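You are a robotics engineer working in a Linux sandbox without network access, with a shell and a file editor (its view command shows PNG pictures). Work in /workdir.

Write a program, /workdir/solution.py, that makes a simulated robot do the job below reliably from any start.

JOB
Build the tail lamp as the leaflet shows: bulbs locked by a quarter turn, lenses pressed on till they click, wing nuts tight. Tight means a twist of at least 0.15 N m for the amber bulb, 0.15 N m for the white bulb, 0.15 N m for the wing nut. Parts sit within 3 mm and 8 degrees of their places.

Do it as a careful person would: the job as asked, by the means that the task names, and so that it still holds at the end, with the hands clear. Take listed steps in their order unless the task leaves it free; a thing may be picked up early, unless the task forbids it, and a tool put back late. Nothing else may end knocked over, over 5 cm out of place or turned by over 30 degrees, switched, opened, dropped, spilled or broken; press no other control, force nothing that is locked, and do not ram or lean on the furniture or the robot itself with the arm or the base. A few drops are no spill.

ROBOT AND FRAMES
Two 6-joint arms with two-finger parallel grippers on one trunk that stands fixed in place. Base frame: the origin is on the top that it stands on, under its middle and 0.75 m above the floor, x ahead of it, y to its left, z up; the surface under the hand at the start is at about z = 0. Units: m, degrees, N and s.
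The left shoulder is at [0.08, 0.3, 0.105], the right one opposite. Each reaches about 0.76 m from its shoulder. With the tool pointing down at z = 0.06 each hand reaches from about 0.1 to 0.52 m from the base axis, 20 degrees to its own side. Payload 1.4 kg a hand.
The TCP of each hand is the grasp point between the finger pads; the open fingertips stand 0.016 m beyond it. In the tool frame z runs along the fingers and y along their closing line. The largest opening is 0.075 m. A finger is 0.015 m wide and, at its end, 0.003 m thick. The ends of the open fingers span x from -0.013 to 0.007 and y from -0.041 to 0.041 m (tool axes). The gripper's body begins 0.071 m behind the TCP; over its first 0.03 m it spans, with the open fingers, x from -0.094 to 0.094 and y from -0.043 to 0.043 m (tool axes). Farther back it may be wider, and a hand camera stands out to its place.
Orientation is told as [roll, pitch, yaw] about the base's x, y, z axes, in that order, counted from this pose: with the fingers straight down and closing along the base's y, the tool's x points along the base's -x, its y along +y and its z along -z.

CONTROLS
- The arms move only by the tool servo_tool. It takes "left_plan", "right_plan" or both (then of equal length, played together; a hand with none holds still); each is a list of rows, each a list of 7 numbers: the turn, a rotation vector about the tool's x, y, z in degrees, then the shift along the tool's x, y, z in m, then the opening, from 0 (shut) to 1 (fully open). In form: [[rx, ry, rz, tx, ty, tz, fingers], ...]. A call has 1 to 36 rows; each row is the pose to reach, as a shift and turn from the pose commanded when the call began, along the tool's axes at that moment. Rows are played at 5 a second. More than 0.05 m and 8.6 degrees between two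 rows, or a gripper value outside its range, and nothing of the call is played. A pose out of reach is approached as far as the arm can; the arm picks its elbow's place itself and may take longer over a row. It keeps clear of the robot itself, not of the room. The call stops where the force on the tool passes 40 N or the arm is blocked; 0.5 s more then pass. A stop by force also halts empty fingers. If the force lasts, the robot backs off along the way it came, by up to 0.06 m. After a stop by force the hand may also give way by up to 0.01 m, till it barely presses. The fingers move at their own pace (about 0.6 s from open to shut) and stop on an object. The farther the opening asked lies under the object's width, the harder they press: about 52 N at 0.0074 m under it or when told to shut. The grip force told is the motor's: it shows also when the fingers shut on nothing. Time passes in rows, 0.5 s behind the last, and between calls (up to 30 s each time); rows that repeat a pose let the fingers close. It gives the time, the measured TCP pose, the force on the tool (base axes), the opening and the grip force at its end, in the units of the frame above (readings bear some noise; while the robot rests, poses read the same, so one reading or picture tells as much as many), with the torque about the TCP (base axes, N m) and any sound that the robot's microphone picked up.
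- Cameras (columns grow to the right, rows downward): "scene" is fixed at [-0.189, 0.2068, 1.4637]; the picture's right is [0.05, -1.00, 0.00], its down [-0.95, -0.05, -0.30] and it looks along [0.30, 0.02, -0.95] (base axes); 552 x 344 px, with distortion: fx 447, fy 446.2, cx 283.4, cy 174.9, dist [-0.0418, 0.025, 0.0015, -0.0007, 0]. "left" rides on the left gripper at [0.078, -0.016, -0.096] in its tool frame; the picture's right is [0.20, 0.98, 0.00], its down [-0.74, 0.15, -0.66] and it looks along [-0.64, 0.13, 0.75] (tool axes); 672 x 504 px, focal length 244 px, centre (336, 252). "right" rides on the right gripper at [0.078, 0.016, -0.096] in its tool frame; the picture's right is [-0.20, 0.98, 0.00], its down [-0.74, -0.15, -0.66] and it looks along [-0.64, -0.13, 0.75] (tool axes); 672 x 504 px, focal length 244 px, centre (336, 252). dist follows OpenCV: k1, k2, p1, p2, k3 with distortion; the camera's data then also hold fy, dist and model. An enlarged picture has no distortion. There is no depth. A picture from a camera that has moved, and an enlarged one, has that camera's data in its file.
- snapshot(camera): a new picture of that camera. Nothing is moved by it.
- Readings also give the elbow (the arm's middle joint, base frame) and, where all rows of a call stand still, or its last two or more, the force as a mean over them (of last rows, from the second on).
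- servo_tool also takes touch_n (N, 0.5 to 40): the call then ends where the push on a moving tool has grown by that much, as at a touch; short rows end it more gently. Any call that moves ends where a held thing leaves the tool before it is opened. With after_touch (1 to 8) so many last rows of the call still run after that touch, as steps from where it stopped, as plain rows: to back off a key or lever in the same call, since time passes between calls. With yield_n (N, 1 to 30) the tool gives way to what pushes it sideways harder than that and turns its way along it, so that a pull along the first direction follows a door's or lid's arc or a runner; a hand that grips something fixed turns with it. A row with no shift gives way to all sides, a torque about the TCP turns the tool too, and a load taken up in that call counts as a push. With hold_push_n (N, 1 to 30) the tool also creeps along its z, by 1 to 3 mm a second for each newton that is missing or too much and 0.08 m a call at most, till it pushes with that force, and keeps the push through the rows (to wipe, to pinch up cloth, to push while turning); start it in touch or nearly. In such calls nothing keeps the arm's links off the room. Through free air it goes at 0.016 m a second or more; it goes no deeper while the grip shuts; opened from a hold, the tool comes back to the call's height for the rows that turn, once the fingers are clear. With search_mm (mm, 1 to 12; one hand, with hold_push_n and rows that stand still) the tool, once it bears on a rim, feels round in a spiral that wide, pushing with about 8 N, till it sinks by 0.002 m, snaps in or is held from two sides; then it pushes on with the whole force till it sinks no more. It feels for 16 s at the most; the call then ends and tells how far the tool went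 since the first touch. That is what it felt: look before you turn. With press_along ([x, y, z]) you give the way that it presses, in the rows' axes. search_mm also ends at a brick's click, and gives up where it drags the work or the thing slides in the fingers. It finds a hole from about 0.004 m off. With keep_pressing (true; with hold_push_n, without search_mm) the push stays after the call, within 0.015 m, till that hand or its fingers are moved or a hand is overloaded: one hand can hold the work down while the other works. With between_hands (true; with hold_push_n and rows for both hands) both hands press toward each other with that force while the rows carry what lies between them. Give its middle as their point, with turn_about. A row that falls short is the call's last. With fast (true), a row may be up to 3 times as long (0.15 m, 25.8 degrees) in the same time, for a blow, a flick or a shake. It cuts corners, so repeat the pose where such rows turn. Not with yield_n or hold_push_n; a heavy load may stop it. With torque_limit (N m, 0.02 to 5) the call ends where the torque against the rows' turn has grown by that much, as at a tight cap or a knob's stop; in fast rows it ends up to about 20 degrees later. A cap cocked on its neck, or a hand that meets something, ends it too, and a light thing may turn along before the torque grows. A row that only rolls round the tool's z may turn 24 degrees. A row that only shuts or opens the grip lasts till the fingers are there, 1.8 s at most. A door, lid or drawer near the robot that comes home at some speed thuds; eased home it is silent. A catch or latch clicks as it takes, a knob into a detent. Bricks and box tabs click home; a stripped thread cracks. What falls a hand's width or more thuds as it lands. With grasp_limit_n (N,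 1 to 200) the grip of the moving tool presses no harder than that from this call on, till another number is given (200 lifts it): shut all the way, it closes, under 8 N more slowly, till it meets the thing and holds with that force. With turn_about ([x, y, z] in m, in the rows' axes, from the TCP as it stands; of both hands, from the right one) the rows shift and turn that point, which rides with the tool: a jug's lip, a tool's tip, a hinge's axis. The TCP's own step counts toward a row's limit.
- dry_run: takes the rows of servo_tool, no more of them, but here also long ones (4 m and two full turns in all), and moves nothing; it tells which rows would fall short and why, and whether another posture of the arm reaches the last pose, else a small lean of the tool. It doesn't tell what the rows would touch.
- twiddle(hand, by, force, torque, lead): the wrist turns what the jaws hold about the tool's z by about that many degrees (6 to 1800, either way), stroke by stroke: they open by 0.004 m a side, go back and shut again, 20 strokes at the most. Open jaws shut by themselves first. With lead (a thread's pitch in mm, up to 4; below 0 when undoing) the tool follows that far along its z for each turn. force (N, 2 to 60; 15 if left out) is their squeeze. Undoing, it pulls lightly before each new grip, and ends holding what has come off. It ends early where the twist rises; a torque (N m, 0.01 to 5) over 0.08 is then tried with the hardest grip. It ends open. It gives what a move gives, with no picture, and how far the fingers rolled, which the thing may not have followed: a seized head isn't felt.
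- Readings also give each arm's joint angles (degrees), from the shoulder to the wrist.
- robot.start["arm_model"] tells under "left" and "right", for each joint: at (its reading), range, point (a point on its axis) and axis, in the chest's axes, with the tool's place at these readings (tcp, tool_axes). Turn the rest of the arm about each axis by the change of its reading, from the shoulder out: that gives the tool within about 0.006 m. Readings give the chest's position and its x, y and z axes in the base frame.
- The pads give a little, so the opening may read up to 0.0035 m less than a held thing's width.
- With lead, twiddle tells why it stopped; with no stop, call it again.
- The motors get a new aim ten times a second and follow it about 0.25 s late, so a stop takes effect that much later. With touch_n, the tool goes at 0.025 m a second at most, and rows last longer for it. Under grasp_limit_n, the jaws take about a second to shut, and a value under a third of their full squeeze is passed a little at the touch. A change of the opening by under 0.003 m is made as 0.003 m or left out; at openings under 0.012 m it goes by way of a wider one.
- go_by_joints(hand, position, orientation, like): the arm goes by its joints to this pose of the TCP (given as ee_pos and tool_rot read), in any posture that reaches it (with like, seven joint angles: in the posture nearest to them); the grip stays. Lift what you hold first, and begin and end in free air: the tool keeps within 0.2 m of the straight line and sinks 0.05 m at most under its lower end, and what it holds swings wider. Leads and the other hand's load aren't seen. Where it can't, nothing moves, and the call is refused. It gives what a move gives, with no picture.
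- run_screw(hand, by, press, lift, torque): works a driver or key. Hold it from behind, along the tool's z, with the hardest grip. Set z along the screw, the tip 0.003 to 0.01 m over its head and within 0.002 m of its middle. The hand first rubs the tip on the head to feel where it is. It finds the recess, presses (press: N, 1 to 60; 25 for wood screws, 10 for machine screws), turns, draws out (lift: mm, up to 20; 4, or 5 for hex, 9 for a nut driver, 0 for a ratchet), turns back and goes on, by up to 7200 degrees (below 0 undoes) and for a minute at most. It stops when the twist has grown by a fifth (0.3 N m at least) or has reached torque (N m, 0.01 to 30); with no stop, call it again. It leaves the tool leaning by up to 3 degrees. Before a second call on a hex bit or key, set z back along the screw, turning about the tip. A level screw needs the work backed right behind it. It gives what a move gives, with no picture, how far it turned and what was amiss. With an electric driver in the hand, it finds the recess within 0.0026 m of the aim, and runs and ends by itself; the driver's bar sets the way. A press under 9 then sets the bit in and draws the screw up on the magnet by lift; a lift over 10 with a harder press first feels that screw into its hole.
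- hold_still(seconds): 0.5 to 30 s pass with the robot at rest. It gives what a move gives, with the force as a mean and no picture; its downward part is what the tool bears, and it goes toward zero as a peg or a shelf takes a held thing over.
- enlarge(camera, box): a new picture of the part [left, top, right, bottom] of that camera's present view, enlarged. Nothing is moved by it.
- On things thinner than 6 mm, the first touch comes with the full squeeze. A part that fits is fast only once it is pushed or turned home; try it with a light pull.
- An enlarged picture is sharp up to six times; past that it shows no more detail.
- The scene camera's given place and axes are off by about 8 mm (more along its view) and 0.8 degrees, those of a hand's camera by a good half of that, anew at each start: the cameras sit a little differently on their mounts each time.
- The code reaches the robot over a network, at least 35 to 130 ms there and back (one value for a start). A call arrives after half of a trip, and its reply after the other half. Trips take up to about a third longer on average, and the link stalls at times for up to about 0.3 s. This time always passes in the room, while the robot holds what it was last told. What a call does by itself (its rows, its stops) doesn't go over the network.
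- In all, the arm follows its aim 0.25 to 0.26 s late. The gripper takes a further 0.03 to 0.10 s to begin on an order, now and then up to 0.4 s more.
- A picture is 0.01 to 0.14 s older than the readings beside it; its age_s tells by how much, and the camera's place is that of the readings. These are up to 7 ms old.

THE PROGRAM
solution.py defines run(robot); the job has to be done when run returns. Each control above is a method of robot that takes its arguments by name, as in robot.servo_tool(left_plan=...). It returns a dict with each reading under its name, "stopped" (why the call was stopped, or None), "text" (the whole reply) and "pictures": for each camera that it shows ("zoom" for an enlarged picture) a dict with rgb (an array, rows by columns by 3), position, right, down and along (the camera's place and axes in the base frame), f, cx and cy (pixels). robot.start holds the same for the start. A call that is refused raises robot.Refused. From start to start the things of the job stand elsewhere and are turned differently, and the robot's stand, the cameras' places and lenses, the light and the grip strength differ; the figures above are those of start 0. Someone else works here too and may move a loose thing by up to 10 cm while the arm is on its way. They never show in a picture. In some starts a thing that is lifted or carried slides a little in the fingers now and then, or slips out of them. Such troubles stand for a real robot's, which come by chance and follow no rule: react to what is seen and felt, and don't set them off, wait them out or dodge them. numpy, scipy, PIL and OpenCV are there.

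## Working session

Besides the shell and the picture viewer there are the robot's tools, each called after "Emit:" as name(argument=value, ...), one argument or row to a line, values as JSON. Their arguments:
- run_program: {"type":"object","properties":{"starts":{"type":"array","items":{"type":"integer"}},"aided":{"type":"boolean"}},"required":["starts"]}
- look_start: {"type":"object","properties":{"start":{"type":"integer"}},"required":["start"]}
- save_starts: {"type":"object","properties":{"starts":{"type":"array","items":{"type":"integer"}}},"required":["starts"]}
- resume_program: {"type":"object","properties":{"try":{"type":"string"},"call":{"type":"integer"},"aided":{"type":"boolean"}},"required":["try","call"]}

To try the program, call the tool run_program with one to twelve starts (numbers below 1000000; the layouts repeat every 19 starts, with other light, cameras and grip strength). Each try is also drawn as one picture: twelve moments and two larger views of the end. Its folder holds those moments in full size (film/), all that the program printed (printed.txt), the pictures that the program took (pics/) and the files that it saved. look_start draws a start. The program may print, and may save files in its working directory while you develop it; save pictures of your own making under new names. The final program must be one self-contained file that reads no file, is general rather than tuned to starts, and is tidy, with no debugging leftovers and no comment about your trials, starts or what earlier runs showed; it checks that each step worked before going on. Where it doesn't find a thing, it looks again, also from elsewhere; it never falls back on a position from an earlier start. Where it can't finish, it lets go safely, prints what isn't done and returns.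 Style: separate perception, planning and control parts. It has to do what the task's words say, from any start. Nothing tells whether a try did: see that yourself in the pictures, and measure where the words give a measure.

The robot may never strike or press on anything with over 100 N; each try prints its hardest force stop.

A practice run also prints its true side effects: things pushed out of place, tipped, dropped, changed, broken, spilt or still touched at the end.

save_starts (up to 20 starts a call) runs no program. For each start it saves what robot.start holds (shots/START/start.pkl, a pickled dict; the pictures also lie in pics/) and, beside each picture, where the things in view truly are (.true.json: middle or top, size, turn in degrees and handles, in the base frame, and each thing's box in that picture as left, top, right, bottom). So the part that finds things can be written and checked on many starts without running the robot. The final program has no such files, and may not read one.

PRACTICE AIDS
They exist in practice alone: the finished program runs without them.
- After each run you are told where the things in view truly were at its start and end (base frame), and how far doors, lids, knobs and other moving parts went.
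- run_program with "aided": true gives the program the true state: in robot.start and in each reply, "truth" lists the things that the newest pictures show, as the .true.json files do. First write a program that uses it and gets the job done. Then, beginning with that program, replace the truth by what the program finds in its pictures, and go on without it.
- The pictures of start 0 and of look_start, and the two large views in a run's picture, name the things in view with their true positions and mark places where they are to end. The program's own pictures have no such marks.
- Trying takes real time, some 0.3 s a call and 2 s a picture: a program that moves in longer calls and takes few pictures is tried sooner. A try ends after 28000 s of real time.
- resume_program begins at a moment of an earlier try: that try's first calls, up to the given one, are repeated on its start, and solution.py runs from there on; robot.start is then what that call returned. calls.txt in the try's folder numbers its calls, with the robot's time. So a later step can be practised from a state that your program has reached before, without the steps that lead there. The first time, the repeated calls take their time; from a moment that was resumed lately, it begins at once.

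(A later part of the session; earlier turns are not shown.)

```bash
cd /workdir; cat src/e_outline.py src/f_calibration.py src/g_eyes.py
```

```text
# ======================================================================================
# Perception: fitting the outlines of solids to pictures
# ======================================================================================

def shade(rgb):
    """Colour measures whose differences hardly depend on exposure or colour cast."""
    log = np.log(np.asarray(rgb, np.float32) + 12)
    return np.stack([2 * (log[..., 0] - log[..., 1]), log[..., 2] - log[..., 1], 0.35 * log[..., 1]], -1)


SHADES = shade(list(COLOURS.values()))
MODEL_ERROR = 0.05 * MM


class View:
    """A picture, the pose of its camera (x right, y down, z along) and the gripper's solids in it."""

    def __init__(self, picture, camera, gripper=()):
        self.rgb = np.asarray(picture["rgb"], np.float32)
        self.focal = picture["f"]
        self.centre = np.array([picture["cx"], picture["cy"]], float) - 0.5
        self.size = np.array(self.rgb.shape[1::-1])
        self.pose = camera
        self.gripper = gripper

    def project(self, points):
        """Pixels and depths of points."""
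        local = (points - self.pose[:3, 3]) @ self.pose[:3, :3]
        return local[..., :2] / np.maximum(local[..., 2:], 0.005) * self.focal + self.centre, local[..., 2]

    def rays(self, pixels):
        """Directions of pixels, scaled to a depth of one."""
        slope = (np.asarray(pixels, float) - self.centre) / self.focal
        return slope @ self.pose[:3, :2].T + self.pose[:3, 2]

    def on_level(self, pixels, height=0.0):
        rays = self.rays(pixels)
        return self.pose[:3, 3] + rays * ((height - self.pose[2, 3]) / np.minimum(rays[..., 2:], -1e-3))

    def contains(self, pixels, margin=0):
        return ((pixels >= margin) & (pixels <= self.size - 1 - margin)).all(-1)

    def near_things(self):
        return [(self.pose @ T, solids) for T, solids in self.gripper]

    def cast(self, pixels, scene):
        """Depth, material and place in the scene's list of what each pixel shows first."""
        rays, origin = self.rays(pixels), self.pose[:3, 3]
        down = rays[:, 2] < -0.05
        depth = np.where(down, -origin[2] / np.minimum(rays[:, 2], -0.05), 10.0)
        material = np.where(down, MATERIAL["table"], MATERIAL["unknown"])
        owner = np.full(len(rays), -1)
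        square = (rays * rays).sum(1)
        for index, (T, solids) in enumerate(scene):
            start, local = (origin - T[:3, 3]) @ T[:3, :3], rays @ T[:3, :3]
            for solid in solids:
                to = solid.centre - start
                near = np.flatnonzero(to @ to - (local @ to) ** 2 / square < solid.radius ** 2)
                if len(near):
                    found = solid.depth_along(start, local[near])
                    first = found < depth[near] + (owner[near] < 0) * 0.02
                    hit = near[first]
                    depth[hit], material[hit], owner[hit] = found[first], solid.material, index
        return depth, material, owner

    def cover(self, scene, grow=0):
        """The pixels that the scene's solids cover."""
        mask = np.zeros(self.rgb.shape[:2], np.uint8)
        for T, solids in scene:
            for solid in solids:
                pixels, depth = self.project(apply(T, solid.points))
                if depth.max() > 0.01:
                    hull = cv2.convexHull(np.clip(pixels, -2e4, 2e4).astype(np.float32))
                    cv2.fillConvexPoly(mask, np.round(hull).astype(np.int32), 1)
        if grow:
            mask = cv2.dilate(mask, cv2.getStructuringElement(cv2.MORPH_ELLIPSE, (2 * grow + 1,) * 2))
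        return mask > 0

    def sample(self, image, pixels):
        at = pixels.astype(np.float32)
        return cv2.remap(image, at[..., 0], at[..., 1], cv2.INTER_LINEAR, borderMode=cv2.BORDER_REPLICATE)


class Outline:
    """Points on the visible outline of a body, with the change of colour expected across each."""

    MARGIN = 1.5

    def __init__(self, view, T, solids, scene, spacing):
        self.view = view
        pieces = [self.round_solid(view, T, solid, index, spacing) for index, solid in enumerate(solids)
                  if solid.traced]
        table = np.vstack([np.zeros((0, 13))] + pieces)
        table = table[view.contains(table[:, 3:5], 4)]
        everything = [(T, solids)] + list(scene) + view.near_things()
        across = self.MARGIN * table[:, 5:7]
        depth, material, owner = (found.reshape(2, -1) for found in view.cast(
            np.vstack([table[:, 3:5] - across, table[:, 3:5] + across]), everything))
        contrast = SHADES[material[1]] - SHADES[material[0]]
        rim = np.array([isinstance(solid, Rim) for solid in solids])[table[:, 9].astype(int)]
        silhouette = ((owner[0] == 0) & (material[0] == table[:, 8]) & (depth[0] > table[:, 7] - 0.012)
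                      & (depth[1] > table[:, 7] + np.where(owner[1] == 0, 0.0025, -0.004))
                      & ((norm(contrast) > 0.15) | np.isin(material[1], VARIED)))
        unhidden = ((owner == 0) & np.isin(material, VARIED)) | (depth > table[:, 7] - 0.004)
        keep = np.where(rim, unhidden.all(0), silhouette)
        table, contrast = table[keep], contrast[keep]
        self.points, self.pixels, self.normals, self.depths = table[:, :3], table[:, 3:5], table[:, 5:7], table[:, 7]
        self.solid, self.corners, self.share = table[:, 9].astype(int), table[:, 10:12].astype(int), table[:, 12]
        self.change = (contrast / np.maximum(norm(contrast), 0.15)[:, None] ** 2).astype(np.float32)
        self.varied = (rim | np.isin(material, VARIED).any(0))[keep]

    @staticmethod
    def round_solid(view, T, solid, index, spacing):
        points = apply(T, solid.points)
        pixels, depth = view.project(points)
        if depth.min() < 0.01 or (pixels.max(0) < 0).any() or (pixels.min(0) > view.size).any():
            return np.zeros((0, 13))
        start = cv2.convexHull(pixels.astype(np.float32), returnPoints=False)[:, 0]
        end = np.roll(start, -1)
        edge = pixels[end] - pixels[start]
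        length = np.maximum(norm(edge), 1e-6)
        run = np.r_[0, np.cumsum(length)]
        along = np.arange(spacing / 2, run[-1], spacing)
        on = np.searchsorted(run, along) - 1
        if isinstance(solid, Rim):
            shown = ((solid.faces @ T[:3, :3].T * unit(view.pose[:3, 3] - points)).sum(1) > 0.05)[start[on]]
            along, on = along[shown], on[shown]
        a, b, share = start[on], end[on], (along - run[on]) / length[on]
        at = pixels[a] + share[:, None] * edge[on]
        share = share * depth[a] / (share * depth[a] + (1 - share) * depth[b])
        return np.c_[points[a] + share[:, None] * (points[b] - points[a]), at,
                     edge[on][:, ::-1] * (1, -1) / length[on, None], depth[a] + share * (depth[b] - depth[a]),
                     np.tile((solid.material, index), (len(on), 1)), a, b, share]

    def pull(self):
        """Pixels that each point moves outward per metre that it is shifted along x, y and z."""
        view = self.view
        inward = -(self.normals * (self.pixels - view.centre)).sum(1) / view.focal
        return np.c_[self.normals, inward] @ view.pose[:3, :3].T * (view.focal / self.depths)[:, None]

    def jacobian(self, pivot):
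        pull = self.pull()
        return np.c_[np.cross(self.points - pivot, pull), pull]

    def profiles(self, reach):
        """Across each point: how well the colour changes as expected, and how sharp an edge there is.

        Beside metal, print or something unknown, any edge will do.
        """
        width = 2 * reach + 1
        steps = np.arange(-reach - 2, reach + 3)
        pixels = self.pixels[:, None] + steps[None, :, None] * self.normals[:, None]
        along = 1.5 * self.normals[:, None, ::-1] * (1, -1)
        rgb = sum(self.view.sample(self.view.rgb, pixels + k * along) for k in (-1, 0, 1)) / 3

        def rise(values):
            return (values[:, 3:3 + width] - values[:, 1:1 + width] + values[:, 4:] - values[:, :width]) / 2

        match = np.where(self.varied[:, None], (norm(rise(np.log(rgb + 12))) - 0.06) / 0.4,
                         rise(np.einsum("nsc,nc->ns", shade(rgb), self.change)))
        return np.clip(match, 0, 1), norm(rgb[:, 3:3 + width] - rgb[:, 1:1 + width])

    def edges(self, reach):
        """How far outside each point the picture has its edge, and how far that edge can be trusted."""
        match, sharp = self.profiles(reach)
        steps, rows = np.arange(-reach, reach + 1), np.arange(len(match))
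        best = np.clip((match * np.sqrt(sharp) * np.exp(-0.5 * (steps / reach) ** 2)).argmax(1), 2, 2 * reach - 2)
        best += np.stack([sharp[rows, best + k] for k in (-1, 0, 1)], 1).argmax(1) - 1
        before, peak, after = (sharp[rows, best + k] for k in (-1, 0, 1))
        between = np.clip(0.5 * (before - after) / np.minimum(before - 2 * peak + after, -1e-3), -1, 1)
        found = match[rows, best]
        return steps[best] + between, np.clip(2.5 * found, 0, 1) * (found > 0.15)


@dataclass
class Fit:
    """A fitted pose, the step that led to it and what the pictures tell about that step."""
    pose: np.ndarray
    step: np.ndarray
    information: np.ndarray = field(default_factory=lambda: np.zeros((6, 6)))
    count: int = 0
    score: float = 0.0


def coarse_shift(match, jacobian, reach, spread, random):
    """The parameters that lay the outline on most matching edges, by a narrowing random search."""
    mean, covariance = np.zeros(jacobian.shape[1]), np.eye(jacobian.shape[1]) * spread ** 2
    rows = np.arange(len(match))
    for draws, blur in ((1200, 4), (300, 3), (300, 2), (300, 1.5), (300, 1), (300, 1)):
        soft = cv2.GaussianBlur(match, (0, 0), sigmaX=blur * reach / 30 + 0.3, sigmaY=1e-3)
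        soft = np.pad(soft, ((0, 0), (1, 1)))
        trials = random.multivariate_normal(mean, covariance, draws)
        trials[0] = mean
        at = np.clip(np.round(trials @ jacobian.T).astype(int) + reach + 1, 0, 2 * reach + 2)
        best = trials[np.argsort(-soft[rows, at].sum(1))[:25]]
        mean, covariance = best.mean(0), np.atleast_2d(np.cov(best.T)) * 1.5 + np.eye(len(mean)) * spread ** 2 * 1e-4
    return best[0]


def freedom(turn, shift, axes=np.eye(3)):
    """The steps (6 x n) that a fit may take: how far it may turn about and shift along the given axes."""
    sizes = np.r_[np.broadcast_to(turn, 3), np.broadcast_to(shift, 3)]
    return (np.kron(np.eye(2), axes) * sizes)[:, sizes > 0]


def fit_outline(views, T, solids, scene, steps, pivot=None, reaches=None, tries=3):
    """Moves a body from the pose T, within the given steps about the pivot, till its outline fits the views."""
    best = None
    for seed in range(tries):
        fit = fit_once(views, T, solids, scene, steps, pivot, reaches, np.random.default_rng(seed))
        best = fit if best is None or fit.score > best.score else best
        if best.score > 0.75:
            break
    return best


def fit_once(views, T, solids, scene, steps, pivot, reaches, random):
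    pivot = T[:3, 3] if pivot is None else pivot
    x = np.zeros(steps.shape[1])

    def moved():
        return nudged(pose(pivot), steps @ x) @ pose(-pivot) @ T

    def trace(spacing):
        return [outline for outline in (Outline(view, moved(), solids, scene, spacing) for view in views)
                if len(outline.points)]

    if reaches is None:
        doubt = np.hstack([1] + [norm(outline.jacobian(pivot) @ steps) for outline in trace(12)])
        widest = min(2.5 * np.percentile(doubt, 80), 80)
        reaches = [int(widest / 2 ** k) for k in range(4) if widest / 2 ** k >= 9] + [6, 4, 4]
    for reach in reaches:
        outlines = trace(7 if reach > 8 else 4)
        if sum(len(outline.points) for outline in outlines) < 8:
            return Fit(moved(), steps @ x)
        full = np.vstack([outline.jacobian(pivot + (steps @ x)[3:]) for outline in outlines])
        J = full @ steps
        if reach > 8:
            match = np.vstack([outline.profiles(reach)[0] / (1 + outline.varied[:, None]) for outline in outlines])
            match = match.astype(np.float32)
            x += coarse_shift(match, J, reach, reach / reaches[0], random)
            continue
        offset, trust = np.hstack([outline.edges(reach) for outline in outlines])
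        swell = np.hstack([0.2 + MODEL_ERROR * outline.view.focal / outline.depths for outline in outlines])
        J, full, change = np.c_[J, swell], np.c_[full, swell], np.zeros(len(x) + 1)
        for scale in (2.5, 1.5, 1.0, 1.0):
            weight = trust / (1 + ((offset - J @ change) / scale) ** 2) ** 2 / np.sqrt(1 + len(trust) / 20)
            change = np.linalg.solve((J.T * weight) @ J + np.eye(len(change)), (J.T * weight) @ offset - np.r_[x, 0])
        x += change[:-1]
    good = (trust > 0.3) & (np.abs(offset - J @ change) < 1.5)
    known = (full.T * weight) @ full
    known = known[:6, :6] - np.outer(known[6, :6], known[6, :6]) / (known[6, 6] + 1)
    return Fit(moved(), steps @ x, known, len(good), good.mean())


# ======================================================================================
# Perception: where the arms, their cameras and the housing truly are
# ======================================================================================

def weight_torques(q):
    """Rough torques of the arm's own weight on its joints."""
    T, points, axes = chain(q)
    masses = [(points[1:3].mean(0), 1.3, 2), (points[2:4].mean(0), 0.9, 3), (points[4], 0.85, 4),
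              (apply(T, (-0.04, 0, -0.09)), 0.7, 6)]
    return sum((np.cross(at - points, -9.81 * mass * EZ) * axes).sum(1) * (np.arange(6) < carried_by)
               for at, mass, carried_by in masses)


class Calibration:
    """Estimates the errors of both arms and the robot's place in the housing's frame.

    An arm has 20 unknowns: joint offsets, sag per N m, the tilt of its foot and a step of its camera mount.
    The last three unknowns are the x, y and yaw of the robot's base.
    """

    OFFSET, SAG, TILT, CAMERA = slice(0, 6), slice(6, 12), slice(12, 14), slice(14, 20)
    USUAL = np.r_[np.zeros(6), np.array([0, 0.03, 0.01, 0.42, 0.4, 0]) * DEG, 0, -0.9 * DEG, np.zeros(6)]
    SPREAD = np.r_[np.array([1.5, 1.2, 1.2, 1.8, 2.2, 3.0]) * DEG, np.array([0.01, 0.04, 0.05, 0.15, 0.2, 0.01]) * DEG,
                   0.3 * DEG, 0.6 * DEG, [0.4 * DEG] * 3, [4.5 * MM] * 3]
    PLAY = np.array([0.35, 0.05, 0.03, 0.05, 0.12, 0.11])
    SCATTER = np.r_[[0.15 * DEG] * 3, [0.7 * MM] * 3]

    def __init__(self, feet):
        self.feet = feet
        self.prior = np.r_[self.USUAL, self.USUAL, np.zeros(3)]
        self.spread = np.r_[self.SPREAD, self.SPREAD, 0.03, 0.03, 4 * DEG]
        self.x = self.prior.copy()
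        self.covariance = np.diag(self.spread ** 2)
        self.sightings, self.fingertips = [], {}

    @staticmethod
    def span(side):
        return slice(20 * SIDES.index(side), 20 * SIDES.index(side) + 20)

    def of(self, side, part):
        return self.x[self.span(side)][part]

    @property
    def base(self):
        return flat(*self.x[40:])

    def start_from(self, base):
        self.sightings = []
        self.prior[40:] = *base[:2, 3], yaw_of(base)
        self.x = self.prior.copy()
        self.solve()

    def foot(self, side):
        return self.base @ pose(self.feet[side], rot(np.r_[self.of(side, self.TILT), 0]))

    def mount(self, side):
        return nudged(MOUNT[side], self.of(side, self.CAMERA))

    def joint_error(self, side, q):
        return self.of(side, self.OFFSET) + self.of(side, self.SAG) * weight_torques(q)

    def true_joints(self, side, reading, aim):
        return reading + self.joint_error(side, reading) - self.PLAY * np.clip(aim - reading, -1.2 * DEG, 1.2 * DEG)

    def camera(self, side, reading, aim):
        """The camera's pose and its steps per unknown."""
        q, foot, mount = self.true_joints(side, reading, aim), self.foot(side), self.mount(side)
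        tool = foot @ chain(q)[0]
        camera = tool @ mount
        joints = np.kron(np.eye(2), foot[:3, :3]) @ jacobian(q, mount[:3, 3])
        level = self.base[:3, :2].T
        tilts = np.c_[level, np.cross(level, camera[:3, 3] - foot[:3, 3])].T
        J = np.zeros((6, len(self.x)))
        J[:, self.span(side)] = np.c_[joints, joints * weight_torques(reading), tilts, np.kron(np.eye(2), tool[:3, :3])]
        J[3, 40] = J[4, 41] = 1
        J[:, 42] = np.r_[EZ, np.cross(EZ, camera[:3, 3] - self.base[:3, 3])]
        return camera, J

    def doubt(self, side, reading, aim):
        """The steps by which the camera may be off."""
        J = self.camera(side, reading, aim)[1]
        return np.linalg.cholesky(J @ self.covariance @ J.T + np.diag(2 * self.SCATTER) ** 2)

    def add_sighting(self, side, reading, aim, camera, information):
        """Takes in a camera pose that was measured against the housing."""
        covariance = np.linalg.inv(information + np.eye(6)) + np.diag(self.SCATTER ** 2)
        self.sightings.append((side, reading, aim, camera, np.linalg.inv(covariance)))
        self.solve()

    def add_fingertips(self, side, mount, information):
        """Takes in a camera mount that was measured against the fingers."""
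        floor = np.diag(np.r_[[0.3 * DEG] * 3, [0.3 * MM] * 3] ** 2)
        self.fingertips[side] = mount, np.linalg.inv(np.linalg.inv(information + np.eye(6)) + floor)
        self.solve()

    def residuals(self):
        for side, reading, aim, seen, weight in self.sightings:
            camera, J = self.camera(side, reading, aim)
            yield difference(seen, camera), J, weight
        for side, (mount, weight) in self.fingertips.items():
            J = np.zeros((6, len(self.x)))
            J[:, self.span(side)][:, self.CAMERA] = np.eye(6)
            yield difference(mount, self.mount(side)), J, weight

    def solve(self):
        for robust in (False, True, True) if len(self.sightings) < 20 else (True,):
            A, b = np.diag(self.spread ** -2.0), (self.prior - self.x) / self.spread ** 2
            for error, J, weight in self.residuals():
                weight = weight / (1 + robust * error @ weight @ error / 25)
                A += J.T @ weight @ J
                b += J.T @ weight @ error
            self.covariance = np.linalg.inv(A)
            self.x += self.covariance @ b


# ======================================================================================
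# Perception: measuring with the hand cameras
# ======================================================================================

class Eyes:
    """Takes pictures and measures the housing and the parts in them."""

    SIZE, FOCAL = np.array([672, 504]), 244.0
    GOOD = 0.45

    def __init__(self, robot, bench, calibration):
        self.robot, self.bench, self.calibration = robot, bench, calibration

    def view(self, arm, around=None, reach=0.06):
        """A picture; with a point to look at, an enlarged one of what lies within reach of it."""
        mount = self.calibration.mount(arm.side)
        camera = arm.tool @ mount
        local = None if around is None else apply(inv(camera), around)
        if local is None or local[2] < reach:
            picture = self.robot.snapshot(camera=arm.side)["pictures"][arm.side]
        else:
            half = np.clip(reach / local[2] * self.FOCAL * 4 / 3, 57, self.SIZE[0] / 2) * np.array([1, 0.75])
            centre = np.clip(local[:2] / local[2] * self.FOCAL + self.SIZE / 2, half, self.SIZE - half)
            box = np.round(np.r_[centre - half, centre + half]).astype(int).tolist()
            picture = self.robot.enlarge(camera=arm.side, box=box)["pictures"]["zoom"]
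        return View(picture, camera, [(inv(mount) @ T, solids) for T, solids in gripper_scene(arm.width)])

    def scene(self, arm, *without):
        if arm.load:
            arm.load.part.pose = arm.tool @ arm.load.pose
        return self.bench.scene(*without)

    def measure_fingertips(self, arm):
        """Finds the camera's mount from the outline of the open fingers."""
        view = self.view(arm, apply(arm.tool, EZ * 0.004), 0.045)
        view.gripper = []
        tool = arm.tool
        fingers = [Solid(apply(T, solid.points), "finger", solid.traced)
                   for T, solids in gripper_scene(arm.width) for solid in solids]
        fit = fit_outline([view], tool, fingers, self.scene(arm), freedom(0.3 * DEG, 4 * MM), view.pose[:3, 3])
        if fit.score > self.GOOD:
            turn = np.kron(np.eye(2), tool[:3, :3])
            self.calibration.add_fingertips(arm.side, inv(fit.pose) @ view.pose, turn.T @ fit.information @ turn)
        return fit

    def correct(self, arm, view, camera, information):
        """Takes in a measured camera pose: the calibration learns from it and the rest is corrected."""
        view.pose = camera
        self.calibration.add_sighting(arm.side, arm.reading, arm.aim, camera, information)
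        arm.correction = camera @ inv(self.calibration.camera(arm.side, arm.reading, arm.aim)[0])

    def anchor(self, arm, view):
        """Measures the camera against the housing."""
        housing, steps = self.bench.housing, 1.3 * self.calibration.doubt(arm.side, arm.reading, arm.aim)
        fit = fit_outline([view], housing.pose, HOUSING, self.scene(arm, housing), steps, view.pose[:3, 3])
        if fit.score > self.GOOD and fit.count * fit.score > 50:
            self.correct(arm, view, inv(fit.pose) @ view.pose, fit.information)
            return fit
        return None

    def fit_part(self, arm, view, part, T, steps, **options):
        return fit_outline([view], T, part.kind.looks(T), self.scene(arm, part), steps, apply(T, part.kind.middle),
                           **options)

    def measure(self, arm, part, shift, turn):
        """Measures a part at rest near where it is thought to be; its height and tilt tell about the camera."""
        view, middle = self.view(arm, part.middle, max(0.04, 1.1 * part.kind.reach + 3 * shift)), part.middle
        to_part = lever(middle - view.pose[:3, 3])
        doubt = 1.3 * norm(to_part @ self.calibration.doubt(arm.side, arm.reading, arm.aim))
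        spins = bool(part.kind.folds or tilt_of(part.pose) > 30 * DEG)
        fit = self.fit_part(arm, view, part, part.pose, freedom((*doubt[:2], turn * spins), (shift, shift, doubt[5])))
        if fit.score > self.GOOD:
            level, known = [2, 3, 4], fit.information
            part.pose = nudged(pose(middle), fit.step * np.isin(range(6), level)) @ pose(-middle) @ part.pose
            known = known - known[:, level] @ np.linalg.solve(known[level][:, level] + np.eye(3), known[level])
            self.correct(arm, view, part.pose @ inv(fit.pose) @ view.pose, to_part.T @ known @ to_part / 2)
        return fit

    def measure_load(self, arm):
        """Measures how the part sits in the fingers: first near where it was gripped, then as if it had slid."""
        load, tool, kind = arm.load, arm.tool, arm.load.part.kind
        view = self.view(arm, apply(tool @ load.pose, kind.middle), max(0.04, 1.2 * kind.reach))
        fits = [self.fit_part(arm, view, load.part, tool @ load.gripped, np.c_[
            freedom((square, turn, square), (shift, 0.3 * MM, shift), tool[:3, :3]), np.r_[0, 0, 0, EZ * slide]])
            for square, turn, shift, slide in (((0.4 + (not kind.folds)) * DEG, 0.7 * DEG, 0.6 * MM, 0.1 * MM),
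                                               ((0.4 + (not kind.folds)) * DEG, 4 * DEG, 1.5 * MM, 3 * MM))]
        slid = int(fits[1].score > max(fits[0].score + 0.15, self.GOOD))
        if fits[slid].score > self.GOOD:
            load.pose = inv(tool) @ fits[slid].pose
        if slid:
            load.gripped = load.pose
        return fits[slid]
```

```bash
cd /workdir; cat src/k_paths.py src/l_routes.py
```

```text
# ======================================================================================
# Planning: keeping clear
# ======================================================================================

def perch(swing, radius, height, lean=0.0, roll=0.0):
    """Joint angles for the wrist standing over a place in the arm's own plane."""
    q = solve_chain(pose((radius, 0, height), tool_axes(0, lean)))
    q[0], q[5] = swing, roll
    return q


def arm_blocks(arm):
    T, points, _ = chain(arm.joints)
    points, tool = apply(arm.foot, points), arm.foot @ T
    return [beam(a, b, 0.05) for a, b in zip(points[1:4], points[2:5])] + [
        Block(tool @ pose((-0.005, 0, -0.09)), (0.11, 0.07, 0.11), 0.03)]


class Space:
    """The room that one arm has, with its present opening and load, among a list of blocks."""

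    TRAVEL_GAP = 0.014

    def __init__(self, arm, blocks, width, load=None):
        self.arm, self.foot, self.blocks = arm, arm.foot, blocks
        self.balls = gripper_balls(width) if load is None else np.vstack([gripper_balls(width), load])
        self.offset = arm.calibration.of(arm.side, Calibration.OFFSET)
        self.centres = np.array([piece.pose[:3, 3] for piece in blocks])
        self.extents = np.array([np.abs(piece.pose[:3, :3]) @ piece.half for piece in blocks])

    def room(self, q):
        """How far the joints are from their ends and the elbow from being straight."""
        return np.minimum(joint_room(q - self.offset), np.nan_to_num(q[..., 2] - 22 * DEG, nan=-1))

    def gaps(self, q, enough=0.04):
        """The least distance to anything for each row of joint angles, up to what is enough."""
        T, points, axes = chain(q)
        hand = self.balls[:, :3] @ T[:, :3, :3].transpose(0, 2, 1) + T[:, None, :3, 3]
        shares = np.array([0, 0.25, 0.5, 0.75, 1.0])[:, None]
        links = np.concatenate([points[:, 2:3] + shares * (points[:, 3:4] - points[:, 2:3]), points[:, 4:5],
                                points[:, 4:5] + 0.045 * axes[:, 4:5]], 1)
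        centres = apply(self.foot, np.concatenate([hand, links], 1))
        radii = np.r_[self.balls[:, 3], [0.045] * 7]
        upper = (points[:, 2] - points[:, 1])[:, None]
        along = np.clip(((hand - points[:, 1:2]) * upper).sum(-1) / UPPER_ARM[2] ** 2, 0, 1)
        own = norm(hand - points[:, 1:2] - along[..., None] * upper) - self.balls[:, 3] - 0.042
        gap = np.minimum(np.minimum((centres[..., 2] - radii).min(1), own.min(1)), enough)
        low, high = (centres - radii[:, None]).min(1), (centres + radii[:, None]).max(1)
        for piece, centre, extent in zip(self.blocks, self.centres, self.extents):
            near = np.flatnonzero(np.maximum(low - centre - extent, centre - extent - high).max(1) < gap)
            if len(near):
                gap[near] = np.minimum(gap[near], (piece.distance(centres[near]) - radii).min(1))
        return gap

    def passable(self, a, b, ends):
        """Whether the straight joint move is free; near an end of the journey less room is asked."""
        count = int(np.abs((b - a) * (0.55, 0.5, 0.4, 0.3, 0.22, 0.15)).sum() / 0.012) + 2
        q = np.linspace(a, b, count)
        asked = np.full(count, self.TRAVEL_GAP)
        for end, gap in ends:
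            asked = np.minimum(asked, gap - 1.5 * MM + 0.03 * np.abs(q - end).max(1))
        return (self.gaps(q, self.TRAVEL_GAP + MM) >= asked).all()

    def path(self, start, goal):
        """Joint angles to pass on a free way, by a lazy search over perches; None if there is none."""
        ends = list(zip((start, goal), self.gaps(np.array([start, goal]))))
        if self.passable(start, goal, ends):
            return [goal]
        random = np.random.default_rng(1)
        nodes = [solve_chain(shifted(chain(q)[0], EZ * rise)) for q in (start, goal) for rise in (0.02, 0.05, 0.08)]
        for _ in range(90):
            between = start + (goal - start) * np.clip(random.uniform(-0.3, 1.3), 0, 1)
            lean = max(0, random.uniform(-0.6, 0.9))
            nodes.append(perch(between[0] + random.normal(0, 0.15), random.uniform(0.15, 0.4) + 0.1 * lean,
                               random.uniform(0.13, 0.18) + 0.14 * lean, lean, between[5] * random.choice([1, 1, 0])))
        nodes = np.array(nodes)
        nodes = nodes[self.room(nodes) > 2 * DEG]
        nodes = np.vstack([start, goal, nodes[self.gaps(nodes) > self.TRAVEL_GAP]])
        cost = norm((nodes[:, None] - nodes) * (1, 1, 1, 0.6, 0.5, 0.4)) + 0.1
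        queue, came_from, checks = [(0.0, 0.0, 0, 0)], {}, 0
        while queue and checks < 500:
            _, spent, node, before = heapq.heappop(queue)
            if node in came_from:
                continue
            checks += 1
            if node and not self.passable(nodes[before], nodes[node], ends):
                continue
            came_from[node] = before
            if node == 1:
                way = [1]
                while came_from[way[-1]]:
                    way.append(came_from[way[-1]])
                return list(nodes[way[::-1]])
            for other in range(1, len(nodes)):
                if other not in came_from:
                    total = spent + cost[node, other]
                    heapq.heappush(queue, (total + 1.5 * cost[other, 1], total, other, node))
        return None


# ======================================================================================
# Planning: grasps, and stops on the way where one grasp will not do
# ======================================================================================

@dataclass
class Hop:
    """One carry: an arm takes the part with a grasp and puts it down at a pose."""
    arm: object
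    grasp: Grasp
    source: np.ndarray
    target: np.ndarray
    final: bool


class Planner:
    HOVER, LIFT = 0.035, 0.017
    STEP = 7.5 * DEG
    HOP_COST = 6.0

    def __init__(self, bench, calibration, arms):
        self.bench, self.calibration, self.arms = bench, calibration, arms

    def other(self, arm):
        return self.arms[SIDES[1 - SIDES.index(arm.side)]]

    def blocks(self, *without):
        return (self.bench.blocks(*without) + [piece.placed(self.calibration.base) for piece in ROBOT_BLOCKS]
                + [piece.placed(self.calibration.foot(side)) for side in SIDES for piece in FOOT_BLOCKS])

    def space(self, arm, *without, alone=False):
        """The room of an arm as it is now; alone leaves out the other arm."""
        load = arm.load
        balls = load and np.c_[apply(load.pose, load.part.kind.balls[:, :3]), load.part.kind.balls[:, 3]]
        blocks = self.blocks(load and load.part, *without) + ([] if alone else arm_blocks(self.other(arm)))
        return Space(arm, blocks, max(arm.width, arm.opening), balls)

    def posture_costs(self, space, tools, rise=HOVER, least=0.5 * MM):
        """What speaks against standing at each tool pose and coming down to it; infinite where it cannot be."""
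        raised = tools + pose(EZ * rise) - np.eye(4)
        low, high = space.arm.joints_for(tools), space.arm.joints_for(raised)
        room = np.minimum(space.room(low), space.room(high))
        costs = np.full(len(tools), np.inf)
        able = np.flatnonzero((room > 2.5 * DEG) & (tools[:, 2, 2] < -0.5))
        gap = np.full(len(tools), -1.0)
        if len(able):
            gap[able] = space.gaps(low[able], 0.006)
            able = able[gap[able] > least]
        if len(able):
            able = able[space.gaps((low[able] + high[able]) / 2, 0.006) > least]
            costs[able] = (2.5 * (1 + tools[able, 2, 2]) + np.exp(-room[able] / (6 * DEG))
                           + np.exp(-gap[able] / 0.002) + 0.1 * low[able, 5] ** 2)
        return costs

    def grasp_costs(self, arm, part, placings, putting):
        """Cost and best twin pose, for each placing of a part and each of its grasps."""
        kind, blocks = part.kind, self.blocks(part)
        twins = [kind.twins(T) for T in placings]
        ends = np.cumsum([len(some) for some in twins])
        everyone = np.vstack(twins)
        costs = np.empty((len(everyone), len(kind.grasps)))
        for index, grasp in enumerate(kind.grasps):
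            opening = min(grasp.opening, grasp.width + 0.008) if putting else grasp.opening
            costs[:, index] = self.posture_costs(Space(arm, blocks, opening), everyone @ grasp.tool) + grasp.cost / 2
        split = np.split(costs, ends[:-1])
        return np.array([some.min(0) for some in split]), [t[some.argmin(0)] for t, some in zip(twins, split)]

    def free_spots(self, part, count):
        """Places on the table, between the arms and well clear of all else."""
        base = self.calibration.base
        spots = apply(base, [(x, y, 0.01) for x in np.arange(0.12, 0.46, 0.02) for y in np.arange(-0.5, 0.51, 0.02)])
        clear = np.min([piece.distance(spots) for piece in self.blocks(part)], 0) - min(part.kind.reach, 0.05)
        ranges = np.array([norm(spots - self.calibration.foot(side)[:3, 3]) for side in SIDES])
        merit = (np.minimum(clear, 0.05) - 0.15 * np.abs(ranges - 0.33).max(0) - 0.05 * norm(spots)
                 - 10 * (clear < 0.018))
        chosen = []
        while len(chosen) < count and merit.max() > -5:
            chosen.append(spots[merit.argmax()])
            merit[norm(spots - chosen[-1]) < 0.065] = -10
        return chosen

    def stops(self, part, count):
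        """Poses in which the part can be put down on the way."""
        kind, blocks, found = part.kind, self.blocks(part), []
        for spot in self.free_spots(part, count):
            for rest in kind.rests:
                period = 2 * np.pi if tilt_of(rest) > 30 * DEG else 2 * np.pi / (kind.folds or 24)
                found += [flat(*spot[:2], yaw) @ rest for yaw in np.arange(0, period - 1e-6, 30 * DEG)]
        balls = np.array([apply(T, kind.balls[:, :3]) for T in found]).reshape(len(found), -1, 3)
        clear = np.min([(piece.distance(balls) - kind.balls[:, 3]).min(1) for piece in blocks], 0)
        return [T for T, gap in zip(found, clear) if gap > 0.012]

    def route(self, part, goal, avoid=()):
        """The first hop of the cheapest way of a part to its goal; without a goal, to any free place."""
        kind, arms = part.kind, list(self.arms.values())

        def table(placings, putting):
            costs, poses = zip(*(self.grasp_costs(arm, part, placings, putting) for arm in arms))
            return np.stack(costs, 1), poses

        def hop(costs, poses, placing, final):
            side, index = np.unravel_index(costs.argmin(), costs.shape)
            return Hop(arms[side], kind.grasps[index], sources[side][0][index], poses[side][placing][index], final)

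        (take,), sources = table([part.pose], False)
        for failed in avoid:
            take[arms.index(failed.arm), [grasp is failed.grasp for grasp in kind.grasps]] += 1.5
        if not np.isfinite(take).any():
            raise Trouble(f"no hand can take the {kind.name} where it lies")
        if goal is not None:
            (fit,), goals = table([goal], True)
            fit[:, [not grasp.fitting for grasp in kind.grasps]] = np.inf
            if np.isfinite(take + fit).any():
                return hop(take + fit, goals, 0, True)
        for count in (5, 14, 40):
            stops = self.stops(part, count)
            if not stops:
                continue
            put, poses = table(stops, False)
            get = table([kind.settled(T) for T in stops], False)[0] if len(kind.rests) > 1 else put
            onward = np.zeros(len(stops)) if goal is None else (get + fit).min((1, 2))
            onward = np.minimum(onward, self.HOP_COST + (get + (put + onward[:, None, None]).min(0)).min((1, 2)))
            total = take + put + onward[:, None, None]
            if np.isfinite(total).any():
                best = total.min((1, 2)).argmin()
                return hop(total[best], poses, best, False)
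        raise Trouble(f"no way was found to bring the {kind.name} to its place")

    def stroke(self, part, grasps, wanted):
        """The arm that turns a standing part farthest clockwise, and the tool's poses along that turn.

        On the way the tool may lean over from one of the grasps to the next in their list.
        """
        blocks, count, options = self.blocks(part), round(2 * np.pi / self.STEP), []
        tools = np.array([[part.pose @ flat(0, 0, -k * self.STEP) @ grasp.tool for k in range(count)] for grasp in grasps])
        leaning = np.abs(np.arange(len(grasps))[:, None] - np.arange(len(grasps)))
        leaning = np.where(leaning > 1, np.inf, leaning)
        for arm in self.arms.values():
            shut, opened = (np.array([self.posture_costs(Space(arm, blocks, width), row, rise, -MM) for row in tools])
                            for width, rise in ((grasps[0].width, 0.0), (grasps[0].opening, self.LIFT)))
            for first in range(0, count, count // (part.kind.folds or count)):
                spent, ways = opened[:, first], [[tool] for tool in tools[:, first]]
                for steps in range(1, round(wanted / self.STEP) + 1):
                    at, before = (first + steps) % count, (spent + leaning).argmin(1)
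                    spent = (spent + leaning).min(1) + shut[:, at] / 4
                    if not np.isfinite(spent).any():
                        break
                    ways = [ways[index] + [tool] for index, tool in zip(before, tools[:, at])]
                    total = spent + opened[:, at]
                    options.append((total.min() - 3 * steps, arm, ways[total.argmin()]))
        cost, arm, way = min(options, key=lambda option: option[0], default=(np.inf, None, None))
        if not np.isfinite(cost):
            raise Trouble(f"no hand can turn the {part.kind.name}")
        return arm, np.array(way)

    def outlooks(self, arm, point, distances=(0.08, 0.11, 0.15, 0.2), leans=(0, -0.25, 0.3, 0.6), like=None):
        """Joint angles from which the arm's camera sees a point beyond its fingertips, best first."""
        axes = [(tool_axes(yaw, lean), lean) for yaw in np.arange(24) * 15 * DEG for lean in leans]
        tools = np.array([pose(point - distance * R[:, 2], R) for distance in distances for R, _ in axes])
        costs = np.array([1.5 * max(lean, 0) + 4 * distance for distance in distances for _, lean in axes])
        space, q = self.space(arm, alone=True), arm.joints_for(tools)
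        able = np.flatnonzero(space.room(q) > 4 * DEG)
        if len(able):
            able = able[space.gaps(q[able]) > Space.TRAVEL_GAP]
        roll = q[able, 5] - (0 if like is None else like[5])
        return q[able[np.argsort(costs[able] + 0.3 * np.abs(roll))]]

    def parking(self, arm):
        """Joint angles with the hand drawn in and turned away from the other arm."""
        outward = 1 if arm.side == "left" else -1
        q = np.array([perch(outward * swing * DEG, radius, 0.16) for swing in (60, 80, 40, 100, 120, 20)
                      for radius in (0.17, 0.14)])
        return q[self.space(arm, alone=True).gaps(q, 0.04).argmax()]
```

```bash
cd /workdir; cat src/m_arm.py src/n_hands.py src/z_job.py
```

```text
# ======================================================================================
# Control: one soft arm
# ======================================================================================

class Interrupted(Trouble):
    """The robot ended a move early."""


class Arm:
    """Moves an arm in true joint angles.

    The robot is only told shifts, so the aim of the motors is kept here. A joint rests short of its aim by
    its friction; that slack is learnt and added to every move. A force is made by aiming beyond the contact.
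    """

    STIFFNESS = np.array([80.0, 80.0, 80.0, 17.0, 17.0, 17.0])
    FRICTION = np.array([0.6, 1.3, 1.0, 0.8, 0.7, 0.8]) * DEG
    TAP_GAIN = np.array([0.42, 0.6, 0.6, 0.42, 0.42, 0.42])
    EASE = 0.25 * DEG

    def __init__(self, robot, side, calibration):
        self.robot, self.side, self.calibration = robot, side, calibration
        self.friction = {way: self.FRICTION.copy() for way in (-1, 1)}
        self.opening = FULL_OPENING
        self.correction = np.eye(4)
        self.load = None
        self.read(robot.start)
        self.aim, self.aim_known = self.reading.copy(), False

    # ---- state

    def read(self, reply):
        """Takes the readings; the tool's pose is finer than the joint angles and refines them."""
        angles = np.delete(reply[self.side + "_joint angles"], 2)
        q = (angles - JOINT_ZERO) * JOINT_SIGN[self.side] * DEG
        tool = pose(np.subtract(reply[self.side + "_ee_pos"], self.calibration.feet[self.side]),
                    Rotation.from_euler("xyz", reply[self.side + "_tool_rot"], degrees=True).as_matrix() @ TOOL_DOWN)
        scale = np.array([1, 1, 1, 10, 10, 10])
        J, error = jacobian(q) * scale[:, None], difference(tool, chain(q)[0]) * scale
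        self.reading = q + np.linalg.solve(J.T @ J + np.eye(6), J.T @ error)
        self.width = reply[self.side + "_width"]
        self.force = np.array(reply[self.side + "_ft_force"])
        self.torque = np.array(reply[self.side + "_torque"])
        self.said = reply.get("text", "")

    @property
    def foot(self):
        return self.correction @ self.calibration.foot(self.side)

    @property
    def joints(self):
        return self.calibration.true_joints(self.side, self.reading, self.aim)

    @property
    def tool(self):
        return self.foot @ chain(self.joints)[0]

    @property
    def slack(self):
        return self.aim - self.motor_angles(self.joints)

    def motor_angles(self, q):
        return q - self.calibration.joint_error(self.side, q)

    def joints_for(self, tools):
        return solve_chain(inv(self.foot) @ tools)

    def jacobian(self, point=None):
        return np.kron(np.eye(2), self.foot[:3, :3]) @ jacobian(self.joints, point)

    # ---- aims

    def take_aim(self):
        """Sets the motors' aim to a known one, where the arm stands."""
        if self.aim_known:
            return
        aim = np.clip(self.reading, JOINT_LOW + DEG, JOINT_HIGH - DEG)
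        tool = chain(aim)[0]
        try:
            self.read(self.robot.go_by_joints(
                hand=self.side, position=(tool[:3, 3] + self.calibration.feet[self.side]).tolist(),
                orientation=Rotation.from_matrix(tool[:3, :3] @ TOOL_DOWN).as_euler("xyz", degrees=True).tolist()))
            self.aim, self.aim_known = aim, True
        except self.robot.Refused:
            pass

    def rows_through(self, aims, pace, turn):
        """The aims of the rows that lead through these aims, easing in and out."""
        corners = np.clip(np.vstack([self.aim, aims]), JOINT_LOW + 0.3 * DEG, JOINT_HIGH - 0.3 * DEG)
        fine = np.vstack([corners[:1]] + [np.linspace(a, b, 9)[1:] for a, b in zip(corners, corners[1:])])
        T = chain(fine)[0]
        turned = norm(rotvec(T[1:, :3, :3] @ T[:-1, :3, :3].transpose(0, 2, 1)))
        moved = np.maximum(norm(np.diff(T[:, :3, 3], axis=0)), 0.2 * np.abs(np.diff(fine, axis=0)).max(1))
        run = np.r_[0, np.cumsum(np.maximum(moved / pace, turned / turn) + 1e-9)]
        count = int(np.ceil(run[-1])) + (run[-1] > 2)
        steps = np.ones(count)
        steps[[0, -1]] = 0.5
        at = np.cumsum(steps) / steps.sum() * run[-1]
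        return np.stack([np.interp(at, run, column) for column in fine.T], 1)

    def play(self, rows, **options):
        """Plays one row for each aim."""
        for first in range(0, len(rows), 20):
            part = rows[first:first + 20]
            steps = inv(chain(self.aim)[0]) @ chain(part)[0]
            plan = np.c_[rotvec(steps) / DEG, steps[:, :3, 3], np.full(len(part), self.opening / FULL_OPENING)]
            reply = self.robot.servo_tool(**{self.side + "_plan": plan.tolist()}, **options)
            self.read(reply)
            self.aim = np.array(part[-1])
            if reply["stopped"]:
                self.aim, self.aim_known = self.reading.copy(), False
                raise Interrupted(reply["stopped"])

    def steer(self, aims, pace=0.03, turn=7 * DEG, rest=1, **options):
        rows = self.rows_through(np.atleast_2d(aims), pace, turn)
        self.play(np.vstack([rows] + [rows[-1]] * rest), **options)

    def grip(self, opening, force=200):
        self.opening = float(np.clip(opening, 0, FULL_OPENING))
        self.play([self.aim] * 3, grasp_limit_n=force)

    def relax(self):
        """Takes all push off the joints."""
        self.steer(self.motor_angles(self.joints), pace=0.012)

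    # ---- moves

    def friction_toward(self, way):
        return np.where(way > 0, self.friction[1], -self.friction[-1])

    def learn_friction(self, way, moved):
        slack = self.slack
        for sign in (-1, 1):
            usable = (way == sign) & (moved * sign > 0.1 * DEG) & (slack * sign > 0.2 * DEG) & (slack * sign < 2.4 * DEG)
            self.friction[sign][usable] += 0.6 * (slack * sign - self.friction[sign])[usable]

    def follow(self, path, pace=0.03, turn=7 * DEG, rest=1, learn=True, **options):
        """Moves through the joint angles of a path, leading each joint by its friction."""
        start = anchor = last = self.joints
        slack, way, aims = self.slack, np.zeros(6), []
        for q in path:
            going = np.abs(q - anchor) > 0.15 * DEG
            turning = going & (np.sign(q - anchor) != way)
            way, anchor = np.where(going, np.sign(q - anchor), way), np.where(going, q, anchor)
            if turning.any():
                start = np.where(turning, last, start)
                slack = np.where(turning, self.friction_toward(way), slack)
                aims.append(self.motor_angles(last) + np.where(turning, 0.8, 1) * slack)
            aims.append(self.motor_angles(q) + slack)
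            last = q
        self.steer(aims, pace, turn, rest, **options)
        if learn:
            self.learn_friction(way, self.joints - start)

    def line_to(self, goal, step=0.006):
        """Joint angles along the straight way of the tool to a pose."""
        start = self.tool
        change = difference(goal, start)
        count = int(max(norm(change[3:]) / step, norm(change[:3]) / (4 * DEG))) + 1
        path = self.joints_for(np.array([nudged(start, change * k / count) for k in range(1, count + 1)]))
        if np.isnan(path).any() or np.abs(np.diff(np.vstack([self.joints, path]), axis=0)).max() > 25 * DEG:
            raise Trouble("the way is out of reach")
        return path

    def glide(self, goal, pace=0.012, **options):
        self.follow(self.line_to(goal), pace, **options)

    def tap(self, change, extra=0.0):
        """Turns joints by less than they would slip by themselves, with one short pulse; it leaves them at ease."""
        way = np.sign(change)
        ease = np.clip(np.where(way != 0, way, self.aim - self.reading), -self.EASE, self.EASE)
        pulse = 1.35 * self.friction_toward(way) + way * extra + change / self.TAP_GAIN
        self.play([self.reading + np.where(way != 0, pulse, ease), self.reading + ease])

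    def settle(self, goal, point=(0, 0, 0), tolerance=0.4 * MM, height=1.2 * MM, heading=1.0 * DEG, tries=10):
        """Brings a point that rides with the tool to where it lies when the tool is at the goal.

        The heavy joints make coarser steps, so the wrist makes up for what they leave over.
        """
        scale = np.array([1 / (2 * DEG), 1 / (2 * DEG), 1 / heading, 1 / tolerance, 1 / tolerance, 1 / height])
        extra = np.zeros((6, 2))
        for attempt in range(tries + 1):
            error = difference(goal @ pose(point), self.tool @ pose(point)) * scale
            there = max(norm(error[3:5]), np.abs(error).max()) < 1
            if attempt == tries or (there and np.abs(self.aim - self.reading).max() < 2 * self.EASE):
                return there
            J, change = self.jacobian(point) * scale[:, None], np.zeros(6)
            for joints in () if there else ([3, 4, 5], [1, 3, 4, 5], [1, 2, 3, 4, 5], [0, 1, 2, 3, 4, 5]):
                change[joints] = np.linalg.lstsq(J[:, joints], error, rcond=None)[0]
                if np.abs(error - J @ change).max() < 0.7:
                    break
            if np.abs(change).max() > 12 * DEG:
                raise Trouble("the arm is far from where it should be")
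            if np.abs(change).max() > 1.3 * DEG:
                self.follow([self.joints + change], 0.006)
                continue
            change[np.abs(change * norm(J.T)) < 0.3] = 0
            before, slot = self.joints, (np.arange(6), (change > 0).astype(int))
            self.tap(change, extra[slot])
            short = np.abs(change) - np.sign(change) * (self.joints - before)
            extra[slot] = np.clip(extra[slot] + 0.7 * short / self.TAP_GAIN, -0.8 * DEG, 1.5 * DEG)


# ======================================================================================
# Control: going, taking and putting down
# ======================================================================================

class Hands:
    """The basic skills. One arm works at a time while the other is parked."""

    def __init__(self, arms, planner, eyes):
        self.arms, self.planner, self.eyes = arms, planner, eyes
        self.working = set()

    def travel(self, arm, goal):
        other = self.planner.other(arm)
        if other.side in self.working:
            self.park(other)
        self.working.add(arm.side)
        self.move(arm, goal)

    def move(self, arm, goal):
        arm.take_aim()
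        arm.correction = np.eye(4)
        path = self.planner.space(arm).path(arm.joints, goal)
        if path is None:
            raise Trouble("no free way was found")
        arm.follow(path, rest=2)

    def park(self, arm):
        self.move(arm, self.planner.parking(arm))
        self.working.discard(arm.side)

    def travel_to(self, arm, tool):
        arm.correction = np.eye(4)
        goal = arm.joints_for(tool)
        if not joint_room(goal) > 0:
            raise Trouble("the place is out of reach")
        self.travel(arm, goal)

    def look_at(self, arm, point, like=None):
        """Brings the camera over a point; tells whether it could."""
        arm.correction = np.eye(4)
        outlooks = self.planner.outlooks(arm, point, like=like)
        if len(outlooks):
            self.travel(arm, outlooks[0])
        return len(outlooks) > 0

    def rise(self, arm, height, pace=0.012):
        arm.glide(shifted(arm.tool, EZ * height), pace)

    def close_on(self, arm, part, grasp):
        arm.grip(0, part.kind.squeeze)
        if not grasp.width - 4.5 * MM < arm.width < grasp.width + 2.5 * MM:
            arm.grip(grasp.opening)
            self.rise(arm, Planner.HOVER)
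            raise Trouble(f"the fingers did not close well on the {part.kind.name}")

    def take(self, arm, part, grasp, source):
        """Grips a part that has been measured, and lifts it."""
        twin = inv(part.pose) @ source
        arm.opening = grasp.opening
        self.travel_to(arm, shifted(source @ grasp.tool, EZ * Planner.HOVER))
        arm.glide(shifted(source @ grasp.tool, EZ * 0.018), rest=2)
        fit = self.eyes.measure(arm, part, 1.5 * MM, 1.5 * DEG)
        if fit.score < Eyes.GOOD:
            self.rise(arm, 0.02)
            raise Trouble(f"the {part.kind.name} is not where it was")
        goal = part.pose @ twin @ grasp.tool
        arm.glide(goal, 0.006)
        arm.settle(goal, tolerance=1.2 * MM, height=1.0 * MM, heading=1.5 * DEG, tries=3)
        self.close_on(arm, part, grasp)
        held = inv(arm.tool) @ part.pose @ twin
        meant = inv(grasp.tool)
        held[:3, :3] = rot(EY * rotvec(held[:3, :3] @ meant[:3, :3].T)[1]) @ meant[:3, :3]
        held[1, 3] = meant[1, 3]
        arm.load = Load(part, grasp, held, held, arm.width)
        self.rise(arm, Planner.HOVER)

    def let_go(self, arm, opening):
        load = arm.load
        load.part.pose = arm.tool @ load.pose
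        arm.grip(opening)
        arm.load = None

    def sink(self, arm, depth, point):
        """Lowers the tool by the shoulder alone, which does not sway it. Gives how far it went."""
        before = apply(arm.tool, point)[2]
        arm.follow([arm.joints + np.eye(6)[1] * depth / -arm.jacobian(point)[5, 1]], 0.003, rest=2, learn=False)
        return before - apply(arm.tool, point)[2]

    def push(self, arm, force, point, seconds=1.0):
        """Builds up a downward push at a point that rides with the tool."""
        load = arm.jacobian(point)[5] * -force / Arm.STIFFNESS
        aim = arm.motor_angles(arm.joints) + load
        aim[1] += arm.friction[1][1]
        arm.steer(aim, 0.012, rest=int(seconds * 5))

    def put_down(self, arm, target):
        """Sets the load on the table."""
        load = arm.load
        self.travel_to(arm, shifted(target @ inv(load.pose), EZ * Planner.HOVER))
        self.eyes.measure_load(arm)
        arm.glide(shifted(target @ inv(load.pose), EZ * 0.003), 0.008)
        self.sink(arm, 0.005, load.pose[:3, 3])
        arm.relax()
        self.let_go(arm, load.grasp.opening)
        settled = load.part.kind.settled(load.part.pose)
        load.part.pose = settled if tilt_of(target) < 30 * DEG else pose((*settled[:2, 3], target[2, 3]), target[:3, :3])
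        self.rise(arm, Planner.HOVER)


# ======================================================================================
# The job
# ======================================================================================

class Job:
    def __init__(self, robot):
        self.robot = robot
        self.calibration = Calibration({"left": np.array((0.06, 0.3, 0)), "right": np.array((0.06, -0.3, 0))})
        self.bench = Bench()
        self.arms = {side: Arm(robot, side, self.calibration) for side in SIDES}
        self.eyes = Eyes(robot, self.bench, self.calibration)
        self.planner = Planner(self.bench, self.calibration, self.arms)
        self.hands = Hands(self.arms, self.planner, self.eyes)
```

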